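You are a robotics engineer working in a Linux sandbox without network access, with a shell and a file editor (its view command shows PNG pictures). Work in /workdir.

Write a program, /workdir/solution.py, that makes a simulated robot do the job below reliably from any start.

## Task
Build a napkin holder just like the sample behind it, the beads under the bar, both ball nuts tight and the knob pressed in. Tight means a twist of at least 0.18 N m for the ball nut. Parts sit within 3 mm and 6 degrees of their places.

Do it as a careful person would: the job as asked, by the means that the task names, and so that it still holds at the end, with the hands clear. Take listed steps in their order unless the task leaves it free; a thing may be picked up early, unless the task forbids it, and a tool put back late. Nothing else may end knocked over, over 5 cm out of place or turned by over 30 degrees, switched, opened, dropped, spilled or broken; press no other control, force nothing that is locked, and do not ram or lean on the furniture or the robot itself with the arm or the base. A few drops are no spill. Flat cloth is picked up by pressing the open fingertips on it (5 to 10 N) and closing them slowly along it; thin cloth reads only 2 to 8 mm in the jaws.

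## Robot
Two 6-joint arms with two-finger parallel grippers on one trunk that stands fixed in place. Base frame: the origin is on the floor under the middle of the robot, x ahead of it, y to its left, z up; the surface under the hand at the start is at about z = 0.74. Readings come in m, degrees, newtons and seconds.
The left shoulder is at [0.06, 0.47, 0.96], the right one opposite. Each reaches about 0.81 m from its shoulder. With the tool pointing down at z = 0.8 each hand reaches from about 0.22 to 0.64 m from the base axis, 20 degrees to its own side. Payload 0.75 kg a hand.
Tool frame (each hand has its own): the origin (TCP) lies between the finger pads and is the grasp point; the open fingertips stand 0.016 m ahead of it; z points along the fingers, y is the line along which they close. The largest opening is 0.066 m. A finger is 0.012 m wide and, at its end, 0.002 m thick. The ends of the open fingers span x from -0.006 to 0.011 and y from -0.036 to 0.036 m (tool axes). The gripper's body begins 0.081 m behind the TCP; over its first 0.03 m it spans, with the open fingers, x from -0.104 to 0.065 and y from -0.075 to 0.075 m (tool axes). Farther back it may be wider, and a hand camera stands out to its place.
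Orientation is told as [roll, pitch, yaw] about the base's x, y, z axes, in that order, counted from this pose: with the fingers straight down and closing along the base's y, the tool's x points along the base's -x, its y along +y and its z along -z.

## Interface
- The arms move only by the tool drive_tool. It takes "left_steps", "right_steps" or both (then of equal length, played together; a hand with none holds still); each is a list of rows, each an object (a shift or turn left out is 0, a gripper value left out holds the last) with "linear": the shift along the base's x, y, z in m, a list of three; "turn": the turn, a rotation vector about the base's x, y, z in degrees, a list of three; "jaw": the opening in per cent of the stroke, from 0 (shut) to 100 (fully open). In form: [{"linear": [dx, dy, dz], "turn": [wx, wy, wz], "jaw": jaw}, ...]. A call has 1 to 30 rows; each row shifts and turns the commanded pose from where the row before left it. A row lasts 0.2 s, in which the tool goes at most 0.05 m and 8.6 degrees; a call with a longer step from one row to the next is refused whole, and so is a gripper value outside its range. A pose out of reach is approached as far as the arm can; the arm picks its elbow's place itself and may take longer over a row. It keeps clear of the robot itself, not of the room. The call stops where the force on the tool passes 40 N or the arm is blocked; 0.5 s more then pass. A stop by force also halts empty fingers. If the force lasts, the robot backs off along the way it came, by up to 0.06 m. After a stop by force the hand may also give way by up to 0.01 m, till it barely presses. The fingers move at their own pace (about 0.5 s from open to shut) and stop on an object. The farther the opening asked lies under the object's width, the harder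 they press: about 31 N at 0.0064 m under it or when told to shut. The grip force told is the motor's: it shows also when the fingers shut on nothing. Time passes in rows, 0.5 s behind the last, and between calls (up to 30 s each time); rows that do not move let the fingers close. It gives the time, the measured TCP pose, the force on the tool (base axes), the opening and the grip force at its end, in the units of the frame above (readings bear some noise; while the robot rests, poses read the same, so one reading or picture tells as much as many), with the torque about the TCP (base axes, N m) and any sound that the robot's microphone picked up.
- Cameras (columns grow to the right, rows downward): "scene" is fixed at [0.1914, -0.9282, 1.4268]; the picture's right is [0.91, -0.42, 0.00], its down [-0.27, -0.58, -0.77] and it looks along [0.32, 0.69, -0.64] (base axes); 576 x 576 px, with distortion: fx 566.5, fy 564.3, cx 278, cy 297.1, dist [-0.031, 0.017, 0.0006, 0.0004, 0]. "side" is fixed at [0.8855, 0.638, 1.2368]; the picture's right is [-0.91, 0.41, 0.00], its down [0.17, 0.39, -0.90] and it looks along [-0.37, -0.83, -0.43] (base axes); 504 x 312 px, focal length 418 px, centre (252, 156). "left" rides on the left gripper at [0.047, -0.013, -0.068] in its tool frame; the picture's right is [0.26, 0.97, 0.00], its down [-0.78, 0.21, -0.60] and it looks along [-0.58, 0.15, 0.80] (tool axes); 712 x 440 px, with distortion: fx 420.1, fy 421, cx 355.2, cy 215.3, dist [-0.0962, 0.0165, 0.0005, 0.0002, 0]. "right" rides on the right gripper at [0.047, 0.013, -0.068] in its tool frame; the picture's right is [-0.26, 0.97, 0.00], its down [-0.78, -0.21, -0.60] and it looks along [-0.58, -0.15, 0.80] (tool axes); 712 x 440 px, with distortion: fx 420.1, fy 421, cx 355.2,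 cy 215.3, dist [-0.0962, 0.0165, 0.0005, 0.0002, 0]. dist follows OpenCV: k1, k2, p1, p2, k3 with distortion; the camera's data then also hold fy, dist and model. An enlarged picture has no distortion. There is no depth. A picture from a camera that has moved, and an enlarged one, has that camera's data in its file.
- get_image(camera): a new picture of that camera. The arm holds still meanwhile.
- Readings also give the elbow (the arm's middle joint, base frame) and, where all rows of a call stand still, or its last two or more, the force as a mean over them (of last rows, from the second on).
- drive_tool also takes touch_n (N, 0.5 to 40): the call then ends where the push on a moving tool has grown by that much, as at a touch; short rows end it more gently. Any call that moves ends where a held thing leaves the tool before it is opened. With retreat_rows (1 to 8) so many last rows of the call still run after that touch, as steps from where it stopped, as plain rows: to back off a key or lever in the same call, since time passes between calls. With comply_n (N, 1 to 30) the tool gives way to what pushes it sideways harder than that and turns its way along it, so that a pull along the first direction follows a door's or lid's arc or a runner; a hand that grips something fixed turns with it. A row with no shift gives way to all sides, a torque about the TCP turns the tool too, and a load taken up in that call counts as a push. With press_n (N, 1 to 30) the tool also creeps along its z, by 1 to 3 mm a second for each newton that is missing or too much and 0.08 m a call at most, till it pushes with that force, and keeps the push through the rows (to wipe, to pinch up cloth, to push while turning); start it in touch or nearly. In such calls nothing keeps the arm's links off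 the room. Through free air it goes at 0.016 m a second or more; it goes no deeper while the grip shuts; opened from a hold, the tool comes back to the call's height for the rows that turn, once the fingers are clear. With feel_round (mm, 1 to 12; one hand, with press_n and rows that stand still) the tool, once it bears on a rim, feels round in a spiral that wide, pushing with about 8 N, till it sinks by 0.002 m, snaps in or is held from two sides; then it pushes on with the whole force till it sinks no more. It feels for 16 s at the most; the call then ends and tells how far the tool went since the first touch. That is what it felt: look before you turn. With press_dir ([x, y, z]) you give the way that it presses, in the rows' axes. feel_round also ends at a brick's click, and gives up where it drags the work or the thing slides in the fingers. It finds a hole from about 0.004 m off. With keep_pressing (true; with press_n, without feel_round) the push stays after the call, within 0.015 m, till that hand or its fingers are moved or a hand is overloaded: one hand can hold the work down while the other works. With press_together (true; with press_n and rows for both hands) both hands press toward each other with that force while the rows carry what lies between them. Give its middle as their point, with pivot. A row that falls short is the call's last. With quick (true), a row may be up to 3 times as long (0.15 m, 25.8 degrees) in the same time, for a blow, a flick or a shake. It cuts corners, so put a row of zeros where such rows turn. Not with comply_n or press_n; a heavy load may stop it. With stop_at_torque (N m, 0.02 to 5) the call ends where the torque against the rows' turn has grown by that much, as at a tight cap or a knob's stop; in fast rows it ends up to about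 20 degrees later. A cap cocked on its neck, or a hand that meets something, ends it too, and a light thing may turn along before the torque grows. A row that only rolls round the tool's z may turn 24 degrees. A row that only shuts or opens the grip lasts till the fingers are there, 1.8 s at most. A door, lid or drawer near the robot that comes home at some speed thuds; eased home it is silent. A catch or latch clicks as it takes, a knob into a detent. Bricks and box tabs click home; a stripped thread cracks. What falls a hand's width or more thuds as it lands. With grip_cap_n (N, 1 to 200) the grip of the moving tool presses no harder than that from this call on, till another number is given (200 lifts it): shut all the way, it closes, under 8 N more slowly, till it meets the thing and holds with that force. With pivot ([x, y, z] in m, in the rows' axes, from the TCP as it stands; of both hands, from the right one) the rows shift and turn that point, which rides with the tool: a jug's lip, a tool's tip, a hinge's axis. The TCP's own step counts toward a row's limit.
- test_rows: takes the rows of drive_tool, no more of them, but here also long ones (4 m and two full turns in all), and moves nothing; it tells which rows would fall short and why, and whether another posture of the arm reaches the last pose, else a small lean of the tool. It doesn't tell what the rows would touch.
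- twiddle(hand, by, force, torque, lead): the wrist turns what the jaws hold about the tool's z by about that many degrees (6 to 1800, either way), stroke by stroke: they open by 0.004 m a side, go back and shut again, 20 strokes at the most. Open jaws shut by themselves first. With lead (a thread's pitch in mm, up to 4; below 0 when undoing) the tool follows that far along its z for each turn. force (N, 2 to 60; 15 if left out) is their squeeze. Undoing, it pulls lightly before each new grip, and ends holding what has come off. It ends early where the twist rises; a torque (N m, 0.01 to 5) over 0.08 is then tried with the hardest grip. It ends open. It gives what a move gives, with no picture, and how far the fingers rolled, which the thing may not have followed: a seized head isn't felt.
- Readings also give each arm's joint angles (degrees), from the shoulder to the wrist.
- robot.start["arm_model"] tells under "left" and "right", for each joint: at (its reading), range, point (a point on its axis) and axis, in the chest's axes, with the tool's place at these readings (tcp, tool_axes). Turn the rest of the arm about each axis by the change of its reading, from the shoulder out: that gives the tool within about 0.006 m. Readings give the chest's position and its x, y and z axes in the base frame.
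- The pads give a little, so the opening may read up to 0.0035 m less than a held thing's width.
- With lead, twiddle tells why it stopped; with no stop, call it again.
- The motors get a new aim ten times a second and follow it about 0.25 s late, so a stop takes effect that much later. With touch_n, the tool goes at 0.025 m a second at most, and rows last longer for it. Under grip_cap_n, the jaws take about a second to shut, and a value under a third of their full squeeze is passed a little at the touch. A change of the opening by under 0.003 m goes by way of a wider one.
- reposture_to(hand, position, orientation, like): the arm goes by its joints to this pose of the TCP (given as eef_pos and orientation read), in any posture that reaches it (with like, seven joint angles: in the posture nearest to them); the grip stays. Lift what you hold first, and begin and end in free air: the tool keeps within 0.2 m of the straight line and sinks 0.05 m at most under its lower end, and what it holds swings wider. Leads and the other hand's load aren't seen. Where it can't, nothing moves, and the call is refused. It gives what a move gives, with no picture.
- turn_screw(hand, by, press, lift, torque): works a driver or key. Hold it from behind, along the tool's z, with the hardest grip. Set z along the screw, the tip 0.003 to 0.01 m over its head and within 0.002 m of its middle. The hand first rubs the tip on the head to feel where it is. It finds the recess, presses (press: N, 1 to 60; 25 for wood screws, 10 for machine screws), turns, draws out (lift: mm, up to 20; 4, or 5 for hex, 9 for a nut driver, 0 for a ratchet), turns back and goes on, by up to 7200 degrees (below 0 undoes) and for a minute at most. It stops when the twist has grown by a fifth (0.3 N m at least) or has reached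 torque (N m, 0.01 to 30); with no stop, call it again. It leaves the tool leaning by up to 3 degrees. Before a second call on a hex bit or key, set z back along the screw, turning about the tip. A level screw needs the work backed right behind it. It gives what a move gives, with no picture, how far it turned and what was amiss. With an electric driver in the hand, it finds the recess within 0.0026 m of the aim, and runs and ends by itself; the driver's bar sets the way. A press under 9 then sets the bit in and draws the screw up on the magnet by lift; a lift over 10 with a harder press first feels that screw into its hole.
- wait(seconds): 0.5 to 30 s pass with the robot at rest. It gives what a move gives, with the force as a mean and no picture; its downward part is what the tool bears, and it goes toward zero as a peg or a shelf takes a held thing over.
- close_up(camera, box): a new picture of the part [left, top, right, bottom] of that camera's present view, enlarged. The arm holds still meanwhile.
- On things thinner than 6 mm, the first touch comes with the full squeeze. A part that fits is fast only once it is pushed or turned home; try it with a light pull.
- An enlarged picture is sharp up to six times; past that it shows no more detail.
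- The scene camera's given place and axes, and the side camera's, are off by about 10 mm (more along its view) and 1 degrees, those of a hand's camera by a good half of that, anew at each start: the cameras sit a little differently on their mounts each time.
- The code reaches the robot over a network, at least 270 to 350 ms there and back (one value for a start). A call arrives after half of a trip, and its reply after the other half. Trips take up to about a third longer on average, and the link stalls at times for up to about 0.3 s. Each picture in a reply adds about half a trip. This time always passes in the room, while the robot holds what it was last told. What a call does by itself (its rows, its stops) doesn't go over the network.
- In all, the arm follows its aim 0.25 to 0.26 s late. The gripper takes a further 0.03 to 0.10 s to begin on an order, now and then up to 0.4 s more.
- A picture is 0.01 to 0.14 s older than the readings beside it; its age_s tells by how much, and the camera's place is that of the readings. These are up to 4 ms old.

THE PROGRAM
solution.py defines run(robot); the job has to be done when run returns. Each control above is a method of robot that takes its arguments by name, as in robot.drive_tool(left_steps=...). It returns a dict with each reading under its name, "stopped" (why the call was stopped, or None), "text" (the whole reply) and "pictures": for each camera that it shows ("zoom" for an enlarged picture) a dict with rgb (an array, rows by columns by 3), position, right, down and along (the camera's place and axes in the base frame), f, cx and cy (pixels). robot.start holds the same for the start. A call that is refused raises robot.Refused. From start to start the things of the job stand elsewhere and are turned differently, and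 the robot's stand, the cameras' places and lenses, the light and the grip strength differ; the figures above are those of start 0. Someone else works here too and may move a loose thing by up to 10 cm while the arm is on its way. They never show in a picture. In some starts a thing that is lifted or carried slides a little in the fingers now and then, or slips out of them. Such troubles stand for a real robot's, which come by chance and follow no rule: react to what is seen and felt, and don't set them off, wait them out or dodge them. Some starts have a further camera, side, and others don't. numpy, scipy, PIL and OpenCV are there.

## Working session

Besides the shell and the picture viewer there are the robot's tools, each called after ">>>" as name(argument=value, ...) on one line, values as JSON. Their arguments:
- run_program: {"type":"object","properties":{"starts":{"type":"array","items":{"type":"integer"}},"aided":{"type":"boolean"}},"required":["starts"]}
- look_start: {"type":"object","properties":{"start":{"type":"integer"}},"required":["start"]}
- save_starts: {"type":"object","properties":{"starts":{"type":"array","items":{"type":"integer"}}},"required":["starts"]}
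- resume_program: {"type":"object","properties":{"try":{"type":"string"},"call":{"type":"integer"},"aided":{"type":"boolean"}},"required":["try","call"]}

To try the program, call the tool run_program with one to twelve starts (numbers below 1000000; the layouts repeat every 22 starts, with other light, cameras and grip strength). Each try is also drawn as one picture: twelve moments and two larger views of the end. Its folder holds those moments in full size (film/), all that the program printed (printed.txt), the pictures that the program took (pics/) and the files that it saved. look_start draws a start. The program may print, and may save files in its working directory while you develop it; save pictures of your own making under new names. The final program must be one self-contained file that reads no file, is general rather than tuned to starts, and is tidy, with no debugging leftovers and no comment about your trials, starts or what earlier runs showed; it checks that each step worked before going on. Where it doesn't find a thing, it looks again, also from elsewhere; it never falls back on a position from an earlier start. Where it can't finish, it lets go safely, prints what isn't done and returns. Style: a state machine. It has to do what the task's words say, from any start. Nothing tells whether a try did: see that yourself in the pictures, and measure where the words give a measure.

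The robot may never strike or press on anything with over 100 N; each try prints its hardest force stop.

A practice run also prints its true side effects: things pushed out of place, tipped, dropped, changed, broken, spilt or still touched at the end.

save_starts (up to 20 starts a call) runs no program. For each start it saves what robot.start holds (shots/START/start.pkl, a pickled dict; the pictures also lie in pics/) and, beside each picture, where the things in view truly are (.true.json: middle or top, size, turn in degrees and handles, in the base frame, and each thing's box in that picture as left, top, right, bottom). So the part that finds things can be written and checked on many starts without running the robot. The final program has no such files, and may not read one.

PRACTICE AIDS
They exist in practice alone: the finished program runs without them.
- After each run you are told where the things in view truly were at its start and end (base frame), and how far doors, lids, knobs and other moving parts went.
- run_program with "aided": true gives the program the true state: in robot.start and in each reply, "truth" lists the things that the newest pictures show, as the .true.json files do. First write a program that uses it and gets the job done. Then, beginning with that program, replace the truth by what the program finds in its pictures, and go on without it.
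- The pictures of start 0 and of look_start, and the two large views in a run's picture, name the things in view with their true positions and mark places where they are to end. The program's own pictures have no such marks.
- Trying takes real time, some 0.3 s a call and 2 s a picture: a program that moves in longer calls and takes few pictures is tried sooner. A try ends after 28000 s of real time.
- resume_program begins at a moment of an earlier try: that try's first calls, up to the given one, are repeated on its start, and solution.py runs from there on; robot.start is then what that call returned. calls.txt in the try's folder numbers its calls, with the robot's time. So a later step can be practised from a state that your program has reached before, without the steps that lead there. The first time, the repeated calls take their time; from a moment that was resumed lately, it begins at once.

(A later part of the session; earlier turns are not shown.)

```bash
cd /workdir; cat exp/common.py exp/e4.py tools/lib.py tools/logs.py tools/m.py tools/t_top.py tools/t_v.py tools/truth.py
```

```text
U6=np.array([1e3,1e3,1e3,1/DEG,1/DEG,1/DEG])
np.set_printoptions(linewidth=170,suppress=True,precision=2)
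SH=dict(base=base_shape(),tray=tray_shape(),spindle=spindle_shape(),bead=bead_shape(),collar=collar_shape(),rail=rail_shape(),bar=bar_shape(),plate=plate_shape(),nut=nut_shape(),knob=knob_shape())
I4=np.eye(4)
class X:
    def __init__(s,robot):
        s.robot=robot; s.B=Belief(); s.L=Arm(robot,s.B,'left'); s.R=Arm(robot,s.B,'right'); s.arms=(s.L,s.R)
        s.z={'base':BASE_Z,'rack':TRAY_Z}; s.mem={'base':[(SH['base'],I4)],'rack':[(SH['tray'],I4)]+[(SH['spindle'],pose((x,y,.030))) for x,y in RACK]}
        s.n=0; s.log=open('out.txt','w')
    def p(s,*a): print(*a,file=s.log); s.log.flush()
    def init(s):
        tr=s.robot.start['truth']; s.truth=tr
        b=[t for t in tr if t['name']=='holder base'][0]
        s.B.reset('base',vec(*b['centre'][:2],b['yaw']*DEG),vec(.0005,.0005,.4*DEG))
        T=[t for t in tr if 'spindle' in t['name']]
        c=np.mean([t['centre'] for t in T],0); P=np.array([t['centre'] for t in T])[:,:2]-c[:2]
        u=np.linalg.svd(P)[2][1]; u=u*np.sign(u[0])
        s.B.reset('rack',vec(c[0]-u[0]*.005,c[1]-u[1]*.005,math.atan2(u[1],u[0])),vec(.001,.001,.5*DEG))
        for a in s.arms:
            v=View(s.robot.start['pictures'][a.hand]); v.T=a.mount
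            f=locate(v,[(finger_edges(a.width),I4)],I4,spread(.007,.6,v.T[:3,3],I4)); M,R=f.measurement()
            s.B.update(lambda m:v.T@inv(nudged(a.told_mount,m)),a.names[2:],M,R+spread(.0004,.25))
    def place(s,n): return level_pose(s.B[n],s.z[n])
    def blind(s,v,a,held=True):
        m=np.zeros(v.blind.shape,np.uint8)
        for k in(-1,1):
            P=finger_solid(a.width,k); P=np.array([p+(q-p)*t for p in P for q in P for t in(0,.4,.6,.75)])
            Lc=apply(inv(a.mount),P); Lc=Lc[Lc[:,2]>.012]
            cv2.fillConvexPoly(m,cv2.convexHull(np.clip(v.pixels(Lc),-3000,3000).astype(np.int32)),1)
        v.blind=cv2.dilate(m,np.ones((7,7),np.uint8))>0
    def look(s,a,marks=('base','rack'),tag=''):
        p=s.robot.get_image(camera=a.hand)['pictures'][a.hand]
        a.q=a.agreed(a.q,camera_pose(p)@inv(a.told_mount),.5)
        v=View(p); s.blind(v,a); cam=a.camera_function(a.q); out=[]
        for n in marks:
            v.T=cam(*[s.B[k] for k in a.names])
            fn=lambda j,st,m,L,V=v.T:V@inv(cam(j,st,m))@level_pose(L,s.z[n])
            T,C=s.B.predict(fn,a.names+[n]); floor=spread(.0002,.04,v.T[:3,3],T)
            others=[(sh,s.place(o)@M,.002) for o in s.mem if o!=n for sh,M in s.mem[o]]+([(a.held[0],a.T@a.held[1],.003)] if a.held else [])
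            if len(contour(v,s.mem[n],T,others)[0])<60: continue
            f=locate(v,s.mem[n],T,C*2+floor*4,others,wide=np.trace(C[:3,:3])>.002**2); M,R=f.measurement()
            if f.support>.5: out.append((n,round(f.support,2),f.count,round(s.B.update(fn,a.names+[n],M,R+floor,60))))
            else: out.append((n,round(f.support,2),f.count,'rej'))
        v.T=cam(*[s.B[k] for k in a.names]); s.n+=1
        s.p('look',s.robot.count,tag,out); s.robot.note('view',(a.hand,v.T,a.T,a.width,tag,s.place('base'),s.place('rack')))
        return v
    def travel(s,a,T,jaw=None,z=.95,ready=False):
        q=a.joints_for(T,4*DEG); assert q is not None,('unreachable',T[:3,3])
        path=[]; S=a.T; q0=a.q
        def raised(T):
            for zz in (z,z-.02,z-.04,z-.06):
                H=shifted(T,UP*max(0,zz-T[2,3]))
                if a.joints_for(H,4*DEG) is not None: return H
            return T
        if S[2,3]<z-.005: path+=a.straight(S,raised(S),.035); q0=path[-1]
        H=raised(T); path+=a.swing(q0,a.joints_for(H,4*DEG))
        if H[2,3]>T[2,3]+1e-4: path+=a.straight(H,T,.03)
        r=a.drive(path,jaw,rest=1,run_up=a.sides(q,-UP) if ready else None)
        s.p('travel',(difference(a.T,T)*U6),r['stopped'] or '','t=%.0f'%r['time']); return r
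    def line(s,a,T,step=.02,jaw=None,rest=1,tag='line',**kw):
        r=a.drive(a.straight(a.tool_at(a.planned),T,step),jaw,rest,**kw)
        s.p(tag,(difference(a.T,T)*U6),'F',a.force,'w %.1f'%(a.width*1e3),r['stopped'] or '',s.sound(r)); return r
    def sound(s,r): return {k:v for k,v in r.items() if k not in ('text','pictures','truth','stopped','time') and not k.startswith(('left','right','chest'))} or ''
    def settle(s,a,T,point=(0,0,0),within=.0006):
        n=s.robot.count; e=a.settle(point,apply(T,point),-UP,within); s.p('settle',s.robot.count-n,'calls',(difference(a.T@pose(point),T@pose(point))*U6))
    def view(s,a,target,yaw,tilt,lean,dist):
        Rc=tool_axes(yaw,tilt,lean)@a.mount[:3,:3]
        return pose(target-Rc@unit(vec(0,-0.15,1))*dist,Rc)@inv(a.mount)
    def hd(s,a,p): return math.atan2(p[1]-a.shoulder[1],p[0]-a.shoulder[0])
    def survey(s,a,targets):
        for tg,views in targets:
            for dy,tilt,lean in views:
                for extra in (0,10,20):
                    T=s.view(a,tg,s.hd(a,tg)+dy*DEG,(tilt+extra)*DEG,lean*DEG,.29)
                    if a.joints_for(T) is not None and T[2,3]>.9: s.travel(a,T,z=.9); s.look(a); break
    def park(s,a):
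        k=np.sign(a.shoulder[1]); s.travel(a,pose((.33,k*.40,1.03),tool_axes(0)))
    def zoom(s,cam,p,half):
        v=View(s.robot.start['pictures'][cam]); u=v.project(p)[0]; h=half*v.f[0]/norm(p-v.T[:3,3]); w=h*v.width/v.height
        box=[max(0,u[0]-w),max(0,u[1]-h),min(v.width,u[0]+w),min(v.height,u[1]+h)]
        try: s.robot.close_up(camera=cam,box=[int(b) for b in box])
        except s.robot.Refused as e: s.p(e)
    def grip(s,a,jaw=0,**kw):
        r=a.drive([],jaw,rest=2,**kw); s.p('grip w %.1f f %.1f'%(a.width*1e3,a.squeeze),'F',a.force,r['stopped'] or '',s.sound(r)); return r
    def inhand(s,a,v,sig=(.002,.0006,.003),turn=(1,3,1)):
        sh,M=a.held; W=v.T; v.T=a.mount
        f=locate(v,[(sh,I4)],M,spread(sig,turn),wide=False); v.T=W
        s.p('inhand',round(f.support,2),f.count,difference(f.T,M)*U6); a.held=(sh,f.T); s.robot.note('held',(a.hand,f.T)); return f
    def find(s,a,v,kind,T,sig=.002,turn=(.3,.3,3),wide=True):
        f=locate(v,[(SH[kind],I4)],T,spread((sig,sig,.0007),turn),wide=wide); s.p('find',kind,round(f.support,2),f.count,difference(f.T,T)*U6); s.robot.note('found',(kind,f.T)); return f.T
    def tr(s,name,near):
        t=min([t for t in s.truth if t['name']==name],key=lambda t:norm(vec(*t['centre'][:2])-near)); return pose(t['centre'],rot_z(t['yaw']*DEG))
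    def down(s,a,d,step=.004,**kw):
        n=math.ceil(abs(d)/step); return a.slide([-UP*d/n]*n,**kw)
    def pick(s,a,kind,P,dz,yaw,tilt,jaw,depth=.012,sig=.002,zoom=False,turn=(.3,.3,3),follow=False):
        def grasp(P): return pose(P[:3,3]+UP*dz,tool_axes(yaw+(wrap(yaw_of(P)-y0) if follow else 0),tilt))@pose((-getattr(s,'gx',.0025),0,-depth))
        y0=yaw_of(P)
        s.travel(a,shifted(grasp(P),UP*.035),jaw=jaw); v=s.look(a,tag='prepick'); P=s.find(a,v,kind,P,sig,turn)
        if zoom: s.hzoom(a,v,P[:3,3])
        G=grasp(P); H=shifted(G,UP*.02); a.drive([a.joints_for(H)],rest=1,run_up=a.sides(a.q,-UP)); s.settle(a,H,within=.001)
        s.down(a,a.T[2,3]-G[2,3],.005); s.p('at',difference(a.T,G)*U6)
        s.grip(a); s.G=a.T; a.held=(SH[kind],inv(a.T)@P); s.look(a,marks=(),tag='gripped')
        s.line(a,shifted(a.T,UP*.015),.005,rest=0); s.line(a,shifted(a.T,UP*.05))
        v=s.look(a,tag='lifted'); s.inhand(a,v)
        if zoom:
            s.hzoom(a,v,(a.T@a.held[1])[:3,3])
            for cam in ('side','scene'): s.zoom(cam,(a.T@a.held[1])[:3,3],.04)
    def hzoom(s,a,v,p,k=3):
        u=v.project(p)[0]; w,h=v.width/k/2,v.height/k/2; u=np.clip(u,(w,h),(v.width-w,v.height-h))
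        s.robot.close_up(camera=a.hand,box=[int(b) for b in (u[0]-w,u[1]-h,u[0]+w,u[1]+h)])
    def inhand(s,a,v,sig=(.001,.0005,.001),turn=(1,3,1)):
        sh,M=a.held; W=v.T; v.T=a.mount
        f=locate(v,[(sh,I4)],M,spread(sig,turn,vec(.0025,0,.014),M),wide=False); v.T=W
        s.p('inhand',round(f.support,2),f.count,difference(f.T,M)*U6); a.held=(sh,f.T); s.robot.note('held',(a.hand,f.T)); return f
    def hover(s,a,local,tipz,mouth,yaw=None,tilt=0,gap=.005):
        """local: seated pose in the base's frame; tipz: lowest point of the part; mouth: height over the seat of first touch"""
        def goal(dz):
            P=shifted(s.place('base')@local,UP*dz); M=a.held[1]
            if yaw is None: return P@inv(M)
            Rt=tool_axes(yaw,tilt); Rt=turn_between(Rt@M[:3,2],UP)@Rt
            return pose(P[:3,3]-Rt@M[:3,3],Rt)
        s.travel(a,goal(mouth+gap+.008),z=.97); v=s.look(a,tag='preplace'); s.inhand(a,v)
        H=goal(mouth+gap); a.drive([a.joints_for(H,4*DEG)],rest=1,run_up=a.sides(a.q,-UP)); tip=apply(a.held[1],(0,0,tipz)); s.settle(a,H,tip); s.look(a,tag='above')
        seat=apply(goal(0),tip)
        def rep(tag,r): s.p(tag,(apply(a.T,tip)-seat)*1e3,'F',a.force,'w %.1f'%(a.width*1e3),r['stopped'] or '',[l for l in r['text'].split('\n') if not l.startswith(('left_','right_','chest','time','left joints','right joints'))],s.sound(r))
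        return rep,lambda:(apply(a.T,tip)-seat)[2]
    def release(s,a,jaw,up=.06):
        s.grip(a,jaw); a.held=None; a.lose_aim(); s.line(a,shifted(a.T,UP*up)); s.look(a,tag='after')
    def press(s,a,top,yaw,tilt,forces):
        T=pose(top+UP*.008,tool_axes(yaw,tilt))@pose((-.0025,0,-.018)); s.travel(a,T,jaw=0,ready=True,z=.9); s.settle(a,T,within=.001); s.look(a,tag='prepress')
        for f in forces:
            r=a.slide([],rest=5,press_n=f,press_dir=[0,0,-1]); s.p('press',f,(apply(a.T,(.0025,0,.018))-top)*1e3,a.force,r['stopped'] or '',[l for l in r['text'].split('\n') if not l.startswith(('left_','right_','chest','time','left joints','right joints'))],'t',r['time'])
        s.line(a,shifted(a.T,UP*.05)); s.look(a,tag='after')
def run(robot):
    robot=Recorder(robot); x=X(robot); x.init(); L,R=x.L,x.R
    n=int(_os.getcwd().split('start')[-1]); mode=3 if n==13 else n//22
    Bs=x.place('base'); views=[(0,0,0),(50,10,0),(-40,10,-10)]
    x.park(L); x.survey(R,[(Bs[:3,3],views+[(90,-10,0)])])
    def st(tag,a,r): x.p(tag,a.T[:3,3]*1e3,'F',a.force,'M',a.moment*100,'w %.1f f %.1f'%(a.width*1e3,a.squeeze),'q6 %.0f'%(a.q[5]/DEG),r['stopped'] or '',x.sound(r),'t %.0f'%r['time'])
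    if mode==0:
        for p,tilt,inward in (((.42,-.25),0,0),((.42,-.25),0,.6),((.33,-.27),0,.6),((.42,-.25),25,.7)):
            tip=vec(*p,.756); hd=x.hd(R,tip); T=pose(tip+UP*.004,tool_axes(hd,tilt*DEG))@pose((-.0025,0,-.018))
            x.travel(R,T,jaw=0,ready=True,z=.9); x.settle(R,T,within=.001); robot.note('stiff',(p,tilt,inward))
            st('d',R,x.down(R,.004,rest=2))
            for k in range(12):
                r=R.slide([(-UP-heading(hd)*inward)*.0025],rest=2); st('d',R,r); robot.note('cmd',(R.aim,R.q,R.force,R.moment))
                if R.force[2]>24: break
            for j in range(k+1):
                r=R.slide([(UP+heading(hd)*inward)*.0025],rest=2); st('u',R,r); robot.note('cmd',(R.aim,R.q,R.force,R.moment))
            R.planned=R.q; x.line(R,shifted(R.T,UP*.04))
        P=x.tr('top rail',(.349,-.385)); tip=apply(P,(.018,0,.006)); hd=x.hd(R,tip); T=pose(tip+UP*.004,tool_axes(hd))@pose((-.0025,0,-.018))
        x.travel(R,T,ready=True,z=.9); x.settle(R,T,within=.001); x.look(R,tag='drag'); x.down(R,.004); st('p',R,R.slide([(-UP-heading(hd)*.6)*.004],rest=2))
        for k in range(5): st('drag',R,R.slide([vec(.004,0,0)]*3,rest=1))
        x.look(R,tag='drag'); R.planned=R.q; x.line(R,shifted(R.T,UP*.05)); x.look(R,tag='drag'); x.park(R)
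    if mode==1:
        sx=-1 if norm(apply(Bs,(.08,0,0))-L.shoulder)<norm(apply(Bs,(-.08,0,0))-L.shoulder) else 1
        rod=apply(Bs,(sx*ROD_X,0,0))
        x.gx=0; x.pick(R,'nut',pose((.269,-.246,.771)),0,x.hd(R,(.27,-.243)),0,.045,depth=.011,sig=.003)
        for sgn in(1,-1):
            T=pose(rod+UP*.14,tool_axes(x.hd(R,rod)+sgn*140*DEG)); q=R.joints_for(T)
            if q is not None and q[5]<0: yaw=x.hd(R,rod)+sgn*140*DEG
        rep,h=x.hover(R,pose((sx*ROD_X,0,.093+.014)),-.014,0,yaw,gap=.004); z=lambda:x.zoom('side',rod+UP*.095,.025)
        z()
        for k in range(3): rep('down',x.down(R,.003,rest=2))
        z()
        def roll(deg,feed,**kw):
            ax=R.kinematics.forward(R.aim)[:3,2]; m=math.ceil(abs(deg)/23); rows=[]
            for i in range(m):
                rows.append({'turn':(ax*deg/m).tolist()})
                if feed and i%4==3: rows.append({'linear':[0,0,-feed*4/m]})
            r=robot.drive_tool(right_steps=rows+[{},{}],**kw); R.read(r); R.aim=R.aim+vec(0,0,0,0,0,deg*DEG)
            if feed: R.aim=R.kinematics.inverse(shifted(R.kinematics.forward(R.aim),-UP*feed*4*(m//4)/m))
            R.planned=R.q; st('roll',R,r); return r
        for k in range(16):
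            roll(140,.0004); roll(140,.0004); x.grip(R,.034); roll(-280,0); z(); x.grip(R); x.p('h',h()*1e3)
        x.release(R,.05); z(); x.park(R)
    if mode==2:
        x.park(R); x.survey(L,[(x.place('rack')[:3,3],[(0,0,0),(60,0,0),(-50,-10,10)]),(Bs[:3,3],views[:2])]); x.park(L)
        def show(a,o,dz,half):
            k=np.sign(a.shoulder[1]); p=vec(.42,k*.10,.97); hd=x.hd(o,p)
            for j,yaw in enumerate((hd+math.pi if False else hd+k*-math.pi/2,hd+k*-math.pi*.9)):
                x.travel(a,pose(p,tool_axes(yaw)),z=.93); c=(a.T@a.held[1])[:3,3]+UP*dz
                if j==0:
                    Rc=tool_axes(hd,25*DEG)@o.mount[:3,:3]; x.travel(o,pose(c-Rc@unit(vec(0,.42,1))*.27,Rc)@inv(o.mount),z=.9)
                v=x.look(o,marks=(),tag='show'); x.hzoom(o,v,c,half); robot.note('show',(o.hand,v.T,a.T@a.held[1]))
            x.park(o)
        def putback(a,G):
            x.travel(a,shifted(G,UP*.02),ready=True); x.settle(a,shifted(G,UP*.02)); x.down(a,.02); x.release(a,.04,.08); x.park(a)
        for a,o,kind,P,dz,jaw,zz,half in((R,L,'nut',pose((.269,-.246,.771)),0,.045,0,5),(R,L,'knob',pose((.270,-.316,.756)),.017,.045,.008,5),
              (R,L,'collar',x.tr('brass collar',(.29,0)),.002,.036,0,6),(L,R,'bead',x.tr('teal bead',(.306,.263)),0,.036,0,6),
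              (L,R,'spindle',x.place('rack')@pose((*RACK[3],.030)),.034,.028,0,2.6)):
            x.pick(a,kind,P,dz,x.hd(a,P[:3,3]),0,jaw,sig=.003 if kind!='spindle' else .0005,depth=.014,zoom=False); G=x.G
            show(a,o,zz,half)
            if kind!='spindle': putback(a,G)
            else:
                c=(a.T@a.held[1])[:3,3]; Rc=tool_axes(x.hd(o,c),25*DEG)@o.mount[:3,:3]; x.travel(o,pose(c-Rc@unit(vec(0,.42,1))*.27,Rc)@inv(o.mount),z=.9); v=x.look(o,marks=(),tag='show')
                for d in(-.025,0,.025): x.hzoom(o,v,c+UP*d,6)
                c=apply(x.place('rack'),(*RACK[0],.05)); x.park(a); Rc=tool_axes(x.hd(o,c),25*DEG)@o.mount[:3,:3]; x.travel(o,pose(c-Rc@unit(vec(0,.42,1))*.33,Rc)@inv(o.mount),z=.95); v=x.look(o,tag='show')
                for i in(0,4): x.hzoom(o,v,apply(x.place('rack'),(*RACK[i],.05)),5)
                x.park(o)
    if mode==3:
        rod=min([apply(Bs,(k*ROD_X,0,0)) for k in(-1,1)],key=lambda p:p[0]); hd=x.hd(R,rod)
        G=pose(rod+UP*.03,tool_axes(hd,18*DEG))@pose((-.0025,0,-.012)); x.travel(R,shifted(G,UP*.03),jaw=.03,z=.97); x.look(R,tag='rod'); x.line(R,G,.005); x.grip(R)
        for k in range(4):
            x.line(R,shifted(G,vec(-.03,-.006,0)*(k+1)),.006); x.look(R,marks=(),tag='drag')
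        x.grip(R,.03); x.line(R,shifted(R.T,UP*.1)); x.park(R)
import sys,time,os
sys.path.insert(0,'/workdir/tools')
from logs import *; from mont import mont
for _f in sorted(os.listdir('/workdir/src')):
    if _f[1]=='_' and _f.endswith('.py'): exec(compile(open('/workdir/src/'+_f).read(),_f,'exec'))
np.set_printoptions(linewidth=170,suppress=True,precision=3)
U6=np.array([1e3,1e3,1e3,1/DEG,1/DEG,1/DEG])
def draw(view,members,T,others=(),im=None,col=(0,255,0),sc=2,gamma=0.6):
    if im is None:
        im=cv2.resize(view.rgb[:,:,::-1],None,fx=sc,fy=sc,interpolation=cv2.INTER_CUBIC); im=np.ascontiguousarray((255*(im/255.)**gamma).astype(np.uint8))
    P,N,s,o=contour(view,members,T,others,3.0)
    if len(P):
        for p in view.project(apply(T,P)): cv2.circle(im,tuple(np.round(((p+.5)*sc-.5)*16).astype(int).tolist()),int(10*max(1,sc/2)),col,-1,cv2.LINE_AA,4)
    return im
def reading(r,h): return pose(r[h+'_eef_pos'],Rotation.from_euler('xyz',r[h+'_orientation'],degrees=True).as_matrix()@TOOL_DOWN)
from scipy.spatial import cKDTree
def dense(view,members,T):
    eye=apply(inv(T),view.T[:3,3]); Ps=[];Ns=[]
    for sh,M in members:
        P,N,_=sh.outline(apply(inv(M),eye)); Ps.append(apply(M,P)); Ns.append(N@M[:3,:3].T)
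    P=np.vstack(Ps); N=unit(((np.vstack(Ns)@T[:3,:3].T)@view.T[:3,:3])[:,:2])
    return view.project(apply(T,P)),N
def fit_params(make,G,keys,data,iters=4,reach=3,eps=5e-5,verbose=True):
    """data: list of [view,T,cov,others,extra]; make(G,extra)->members"""
    G=dict(G)
    for it in range(iters):
        A=np.eye(len(keys))/0.003**2; b=np.zeros(len(keys)); sup=[]
        cache={}
        for d in data:
            view,T,cov,others,ex=d
            key=repr(ex)
            if key not in cache: cache[key]=(make(G,ex),[make({**G,k:G[k]+eps},ex) for k in keys])
            mem,alts=cache[key]
            f=refine(view,mem,T,T,cov,others,(reach,3),3.0); d[1]=T=f.T; sup.append(f.support)
            P,N,S,_=contour(view,mem,T,others,3.0)
            if len(P)<6: continue
            px,J=pixel_rates(view,T,P,N); off,bel=edge_candidates(view,px,N,S,reach)
            like=bel*np.exp(-.5*(off/(reach*.5))**2); tot=like.sum(1); w=tot/(tot+.15); r=(like*off).sum(1)/(tot+1e-9)
            Jg=[]
            for m in alts:
                q,n=dense(view,m,T)
                i=cKDTree(np.c_[q,n*6]).query(np.c_[px,N*6])[1]
                dd=((q[i]-px)*n[i]).sum(1); dd[np.abs(dd)>1.5]=0
                Jg.append(dd/eps)
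            Jg=np.array(Jg).T
            Hpp=(J*w[:,None]).T@J+np.linalg.inv(cov); Hpg=(J*w[:,None]).T@Jg
            A+=(Jg*w[:,None]).T@Jg-Hpg.T@np.linalg.solve(Hpp,Hpg)
            b+=Jg.T@(w*r)-Hpg.T@np.linalg.solve(Hpp,J.T@(w*r))
        x=np.linalg.solve(A,b)
        for k,v in zip(keys,x): G[k]+=v
        if verbose and it in(0,iters-1): print('sup %.3f'%np.mean(sup),' '.join('%s=%.2f'%(k,G[k]*1e3) for k in keys))
    return G
def darkmask(v):
    return cv2.dilate((cv2.morphologyEx(((v.smooth.max(2)<45)&(np.ptp(v.smooth,axis=2)<9)).astype(np.uint8),cv2.MORPH_OPEN,np.ones((15,15)))),np.ones((7,7)))>0
def topview(v,z,x0,x1,y0,y1,res):
    xs=np.arange(x1,x0,-res); ys=np.arange(y1,y0,-res)
    X,Y=np.meshgrid(xs,ys,indexing='ij')
    px=v.project(np.c_[X.ravel(),Y.ravel(),np.full(X.size,z)]).reshape(*X.shape,2).astype(np.float32)
    return cv2.remap(v.rgb[:,:,::-1].copy(),px[...,0],px[...,1],cv2.INTER_CUBIC)
def rawview(f):
    import json
    j=json.load(open(f+'.json')); j['rgb']=cv2.imread(f+'.png')[:,:,::-1]; return View(j)
import pickle,cv2,numpy as np
def load(run):
    f=open(f'/workdir/runs/{run}/log.pkl','rb'); out=[]
    while True:
        try: out.append(pickle.load(f))
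        except Exception: break
    return out
def dec(p):
    p=dict(p); p['rgb']=np.ascontiguousarray(cv2.imdecode(p['rgb'],1)[:,:,::-1]); return p
def pics(run):
    last=None; out=[]
    for name,kw,r in load(run):
        if name in('note','refused'): continue
        if 'time' in r: last=r
        for c,p in r['pictures'].items():
            out.append((kw.get('camera',c),dec(p),last))
    return out
import sys,cv2,numpy as np,os
sys.path.insert(0,'/workdir/tools')
from mont import mont
# usage: m.py out cols scale files...
out,cols,sc=sys.argv[1],int(sys.argv[2]),float(sys.argv[3])
ims=[]
for f in sys.argv[4:]:
    im=cv2.imread(f)
    im=cv2.resize(im,None,fx=sc,fy=sc,interpolation=cv2.INTER_CUBIC if sc>1 else cv2.INTER_AREA)
    cv2.putText(im,os.path.basename(f)[:-4],(3,14),0,0.5,(0,255,255),1)
    ims.append(im)
cv2.imwrite('/workdir/view/'+out+'.png',mont(ims,cols))
from t_pnp import *
from truth import things
G.update(x=.080,y1=.031,y2=.060,r=.0039,rr=.00265,h=.0922,sx=.0399,sy=-.070,sw=.0074,sh=.0117,ix=.0355,iw=.0035)
sh=base_shape(G); ims=[]
for s in range(22):
    st=pickle.load(open(f'/workdir/shots/{s}/start.pkl','rb')); v=View(st['pictures']['scene'])
    tr=[t for t in things(s) if t['name']=='holder base'][0]
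    B=pose((tr['centre'][0],tr['centre'][1],0.758),rot_z(tr['yaw']*DEG))
    f=locate(v,[(sh,np.eye(4))],B,spread(0.008,.7,v.T[:3,3],B)); v.T=B@inv(f.T)@v.T
    im=topview(v,.756,0.2,0.95,-0.72,0.45,.002)
    for c,col in(((.06,.47),(0,0,255)),((.06,-.47),(255,0,0))):
        for r in (.59,.70): cv2.circle(im,(int((.45-c[1])/.002),int((.95-c[0])/.002)),int(r/.002),col,1)
    cv2.putText(im,str(s),(5,25),0,0.8,(0,255,255),2); ims.append(im)
    if s==6: 
        im=topview(v,.756,0.25,0.6,-0.55,0.4,.0006); cv2.imwrite('/workdir/view/c.png',im)
cv2.imwrite('/workdir/view/a.png',mont(ims[:12],3)); cv2.imwrite('/workdir/view/b.png',mont(ims[12:],3))
from lib import *
import sys
# t_v.py run out cols scale tags...   draws looks with these tags
def looks(run):
    out=[]; last=None; held={}
    for name,kw,r in load(run):
        if name=='get_image': last=r['pictures'][kw['camera']]
        if name=='note' and kw=='view': out.append([last,*r,None])
        if name=='note' and kw=='held': out[-1][-1]=r[1]
    return out
if __name__=='__main__':
    run,o,cols,sc=sys.argv[1:5]; sc=float(sc); ims=[]; Ls=looks(run)
    for i,(p,h,Tc,Tt,w,tag,B,Rk,held) in enumerate(Ls):
        if tag in sys.argv[5:] or str(i) in sys.argv[5:]:
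            v=View(dec(p)); v.T=Tc
            im=draw(v,[(base_shape(),np.eye(4))],B,sc=sc,gamma=.7)
            if held is not None and os.environ.get('K'): im=draw(v,[(globals()[os.environ['K']+'_shape'](),np.eye(4))],Tt@held,im=im,col=(255,0,255),sc=sc)
            cv2.putText(im,f'{i} {tag}',(3,16),0,.6,(0,255,255),1); ims.append(im)
    cv2.imwrite(f'/workdir/view/{o}.png',mont(ims,int(cols)))
import json,glob
def things(s):
    out={}
    for f in glob.glob(f'/workdir/shots/{s}/pics/*.true.json'):
        for t in json.load(open(f))['things']:
            out[(t['name'],tuple(t['centre']))]=t
    return list(out.values())
if __name__=='__main__':
    names=set()
    for s in range(24):
        T=things(s)
        names|={t['name'] for t in T}
        o=[]
        for n,a in [('holder base','B'),('name plate','P'),('teal weight bar','W'),('top rail','R'),('brass collar','C')]:
            for t in T:
                if t['name']==n: o.append(f"{a}({t['centre'][0]:.3f},{t['centre'][1]:.3f},{t['centre'][2]:.3f},{t['yaw']:.0f}"+(f",t{t['tilt']}" if t['tilt'] else '')+')')
        print(s,' '.join(o))
    print(names)
    for s in range(24):
        for t in things(s):
            if t['name'] not in ('holder base','name plate','teal weight bar','top rail','brass collar','teal bead','dark spindle','pale spindle'): print(s,t)
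```

View /workdir/start0/pics/000_scene.png

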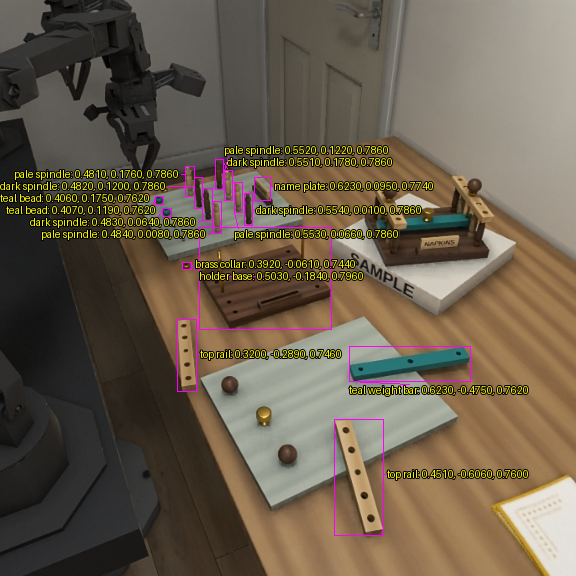

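```bash
cd /workdir/tools; python3 t_top.py >/dev/null; python3 truth.py | head -30; ls ../runs; cat ../shots/0/pics/000_scene.true.json | head -c 1500
```

```text
0 B(0.503,-0.184,0.796,0) P(0.623,0.095,0.774,-89) W(0.623,-0.475,0.762,-13) R(0.320,-0.289,0.746,76) R(0.451,-0.606,0.760,-104,t11) C(0.392,-0.061,0.744,93)
1 B(0.372,-0.150,0.796,-72) P(0.490,0.167,0.774,-94) W(0.515,-0.440,0.762,-94) R(0.600,-0.400,0.746,-89) R(0.379,-0.448,0.762,81) C(0.475,0.280,0.760,-176)
2 B(0.468,-0.145,0.796,71) P(0.590,0.126,0.774,-86) W(0.635,-0.401,0.762,29,t10) R(0.375,-0.605,0.746,-163) R(0.457,-0.404,0.762,-89) C(0.607,0.008,0.760,141)
3 B(0.495,-0.128,0.796,0) P(0.625,0.106,0.774,-91) W(0.584,-0.450,0.762,-98) R(0.431,-0.357,0.762,82) R(0.325,-0.382,0.746,82) C(0.552,-0.016,0.748,-180,t90)
4 B(0.402,-0.208,0.796,-70) P(0.555,0.105,0.774,-90) W(0.572,-0.477,0.762,-92) R(0.465,-0.423,0.762,120) R(0.349,-0.636,0.746,-31) C(0.255,0.191,0.748,43,t90)
5 B(0.500,-0.107,0.796,-74) P(0.587,0.169,0.774,-85) W(0.675,-0.380,0.746,89) R(0.512,-0.323,0.762,174) R(0.475,-0.530,0.746,5) C(0.363,-0.149,0.744,115)
6 B(0.406,-0.067,0.796,84) P(0.521,0.235,0.774,-90) W(0.476,-0.313,0.762,-89) R(0.561,-0.342,0.755,-55,t10) R(0.349,-0.385,0.762,74) C(0.290,-0.006,0.744,-122)
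7 B(0.390,-0.135,0.796,-156) P(0.561,0.130,0.774,-87) W(0.581,-0.421,0.762,-98) R(0.639,-0.497,0.746,80) R(0.413,-0.551,0.746,-11,t180) C(0.305,0.085,0.760,96)
8 B(0.554,0.019,0.796,-89) P(0.650,0.277,0.774,-86) W(0.637,-0.254,0.762,-78) R(0.711,-0.242,0.746,88) R(0.539,-0.275,0.762,7) C(0.699,0.371,0.744,21,t180)
9 B(0.545,-0.062,0.796,175) P(0.581,0.163,0.774,-92) W(0.618,-0.401,0.762,100) R(0.538,-0.513,0.762,109) R(0.541,-0.250,0.758,-87,t9) C(0.331,0.002,0.744,162)
10 B(0.401,-0.228,0.796,-163) P(0.536,0.041,0.774,-89) W(0.652,-0.523,0.759,29,t9) R(0.524,-0.527,0.762,-96) R(0.469,-0.479,0.762,70) C(0.265,0.118,0.744,-97)
11 B(0.541,-0.062,0.796,-173) P(0.585,0.208,0.774,-89) W(0.641,-0.410,0.761,160,t9) R(0.531,-0.335,0.762,81) R(0.370,-0.031,0.746,74) C(0.357,0.115,0.760,86)
12 B(0.459,-0.047,0.796,80) P(0.683,0.203,0.774,-92) W(0.709,-0.337,0.760,-9,t9) R(0.562,-0.468,0.761,91,t12) R(0.498,-0.395,0.762,79) C(0.599,0.358,0.744,-73)
13 B(0.556,-0.032,0.796,-174) P(0.617,0.201,0.774,-95) W(0.639,-0.322,0.762,-32,t10) R(0.473,-0.241,0.762,91) R(0.432,-0.462,0.762,-7) C(0.325,0.123,0.744,19)
14 B(0.436,-0.099,0.796,-82) P(0.536,0.160,0.774,-94) W(0.561,-0.427,0.762,-94) R(0.414,-0.255,0.746,-178) R(0.449,-0.477,0.762,-77) C(0.262,0.011,0.744,126)
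15 B(0.402,-0.067,0.796,-104) P(0.574,0.195,0.774,-90) W(0.525,-0.354,0.762,-92) R(0.464,-0.271,0.762,64) R(0.564,-0.368,0.762,-93) C(0.310,0.255,0.748,90,t90)
16 B(0.467,-0.163,0.796,-77) P(0.554,0.159,0.774,-88) W(0.526,-0.413,0.762,-88) R(0.593,-0.372,0.751,94,t90) R(0.319,-0.592,0.746,-144) C(0.398,0.004,0.744,174)
17 B(0.470,-0.078,0.796,8) P(0.554,0.164,0.774,-87) W(0.570,-0.409,0.762,101) R(0.332,-0.222,0.746,163) R(0.427,-0.376,0.762,168) C(0.278,0.055,0.744,-157,t180)
18 B(0.380,-0.099,0.796,5) P(0.497,0.165,0.774,-90) W(0.653,-0.444,0.757,-78,t13) R(0.541,-0.394,0.762,88) R(0.456,-0.428,0.762,63) C(0.547,0.258,0.744,145)
19 B(0.525,-0.186,0.796,61) P(0.594,0.099,0.774,-90) W(0.571,-0.452,0.762,-88) R(0.487,-0.531,0.762,-85) R(0.441,-0.456,0.762,-88) C(0.308,0.016,0.744,-74)
20 B(0.507,-0.210,0.796,-85) P(0.548,0.074,0.774,-91) W(0.636,-0.497,0.756,-134,t8) R(0.383,-0.293,0.746,87) R(0.367,-0.627,0.751,0,t36) C(0.624,0.082,0.744,154)
21 B(0.429,-0.132,0.796,9) P(0.524,0.122,0.774,-89) W(0.555,-0.436,0.760,146,t10) R(0.434,-0.430,0.762,-87) R(0.393,-0.579,0.758,87,t9) C(0.294,-0.196,0.744,146)
22 B(0.503,-0.184,0.796,0) P(0.623,0.095,0.774,-89) W(0.623,-0.475,0.762,-13) R(0.320,-0.289,0.746,76) R(0.451,-0.606,0.760,-104,t11) C(0.392,-0.061,0.744,93)
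23 B(0.372,-0.150,0.796,-72) P(0.490,0.167,0.774,-94) W(0.515,-0.440,0.762,-94) R(0.600,-0.400,0.746,-89) R(0.379,-0.448,0.762,81) C(0.475,0.280,0.760,-176)
{'name plate', 'dark spindle', 'brass collar', 'holder base', 'pale spindle', 'top rail', 'teal weight bar', 'teal bead'}
003_start0
004_start0
005_start0
005_start1
005_start6
005_start8
006_start6
007_start6
008_start6
009_start6
010_start6
011_start28
011_start50
011_start6
012_start13
012_start28
012_start50
012_start6
{"time_s": 0.0, "things": [{"name": "holder base", "centre": [0.503, -0.184, 0.796], "size": [0.196, 0.156, 0.111], "yaw": 0.0, "tilt": 0, "foot_top_z": [0.74, 0.851], "box": [199, 227, 331, 329]}, {"name": "teal bead", "centre": [0.406, 0.175, 0.762], "size": [0.019, 0.018, 0.012], "yaw": -89.0, "tilt": 0, "foot_top_z": [0.756, 0.768], "box": [155, 196, 163, 204]}, {"name": "teal bead", "centre": [0.407, 0.119, 0.762], "size": [0.019, 0.018, 0.012], "yaw": -89.0, "tilt": 0, "foot_top_z": [0.756, 0.768], "box": [162, 208, 171, 216]}, {"name": "teal weight bar", "centre": [0.623, -0.475, 0.762], "size": [0.188, 0.024, 0.012], "yaw": -13.0, "tilt": 0, "foot_top_z": [0.756, 0.768], "box": [349, 346, 470, 381]}, {"name": "name plate", "centre": [0.623, 0.095, 0.774], "size": [0.07, 0.006, 0.028], "yaw": -89.0, "tilt": 0, "foot_top_z": [0.76, 0.788], "box": [254, 177, 270, 200]}, {"name": "dark spindle", "centre": [0.551, 0.178, 0.786], "size": [0.013, 0.013, 0.081], "yaw": -89.0, "tilt": 0, "foot_top_z": [0.745, 0.826], "box": [215, 159, 223, 189]}, {"name": "dark spindle", "centre": [0.554, 0.01, 0.786], "size": [0.013, 0.013, 0.081], "yaw": -89.0, "tilt": 0, "foot_top_z": [0.745, 0.826], "box": [244, 193, 252, 225]}, {"name": "dark spindle", "centre": [0.482, 0.12, 0.786], "size": [0.013, 0.013, 0.081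], "yaw": -89.0, "tilt": 0, "foot_top_z": [0.745, 0.826], "box": [194, 177, 202, 208]}, {"name": "dark spindle", "centre": [0.483, 0.064, 0.786], "size": [0.013, 0.013, 0.081], "ya
```

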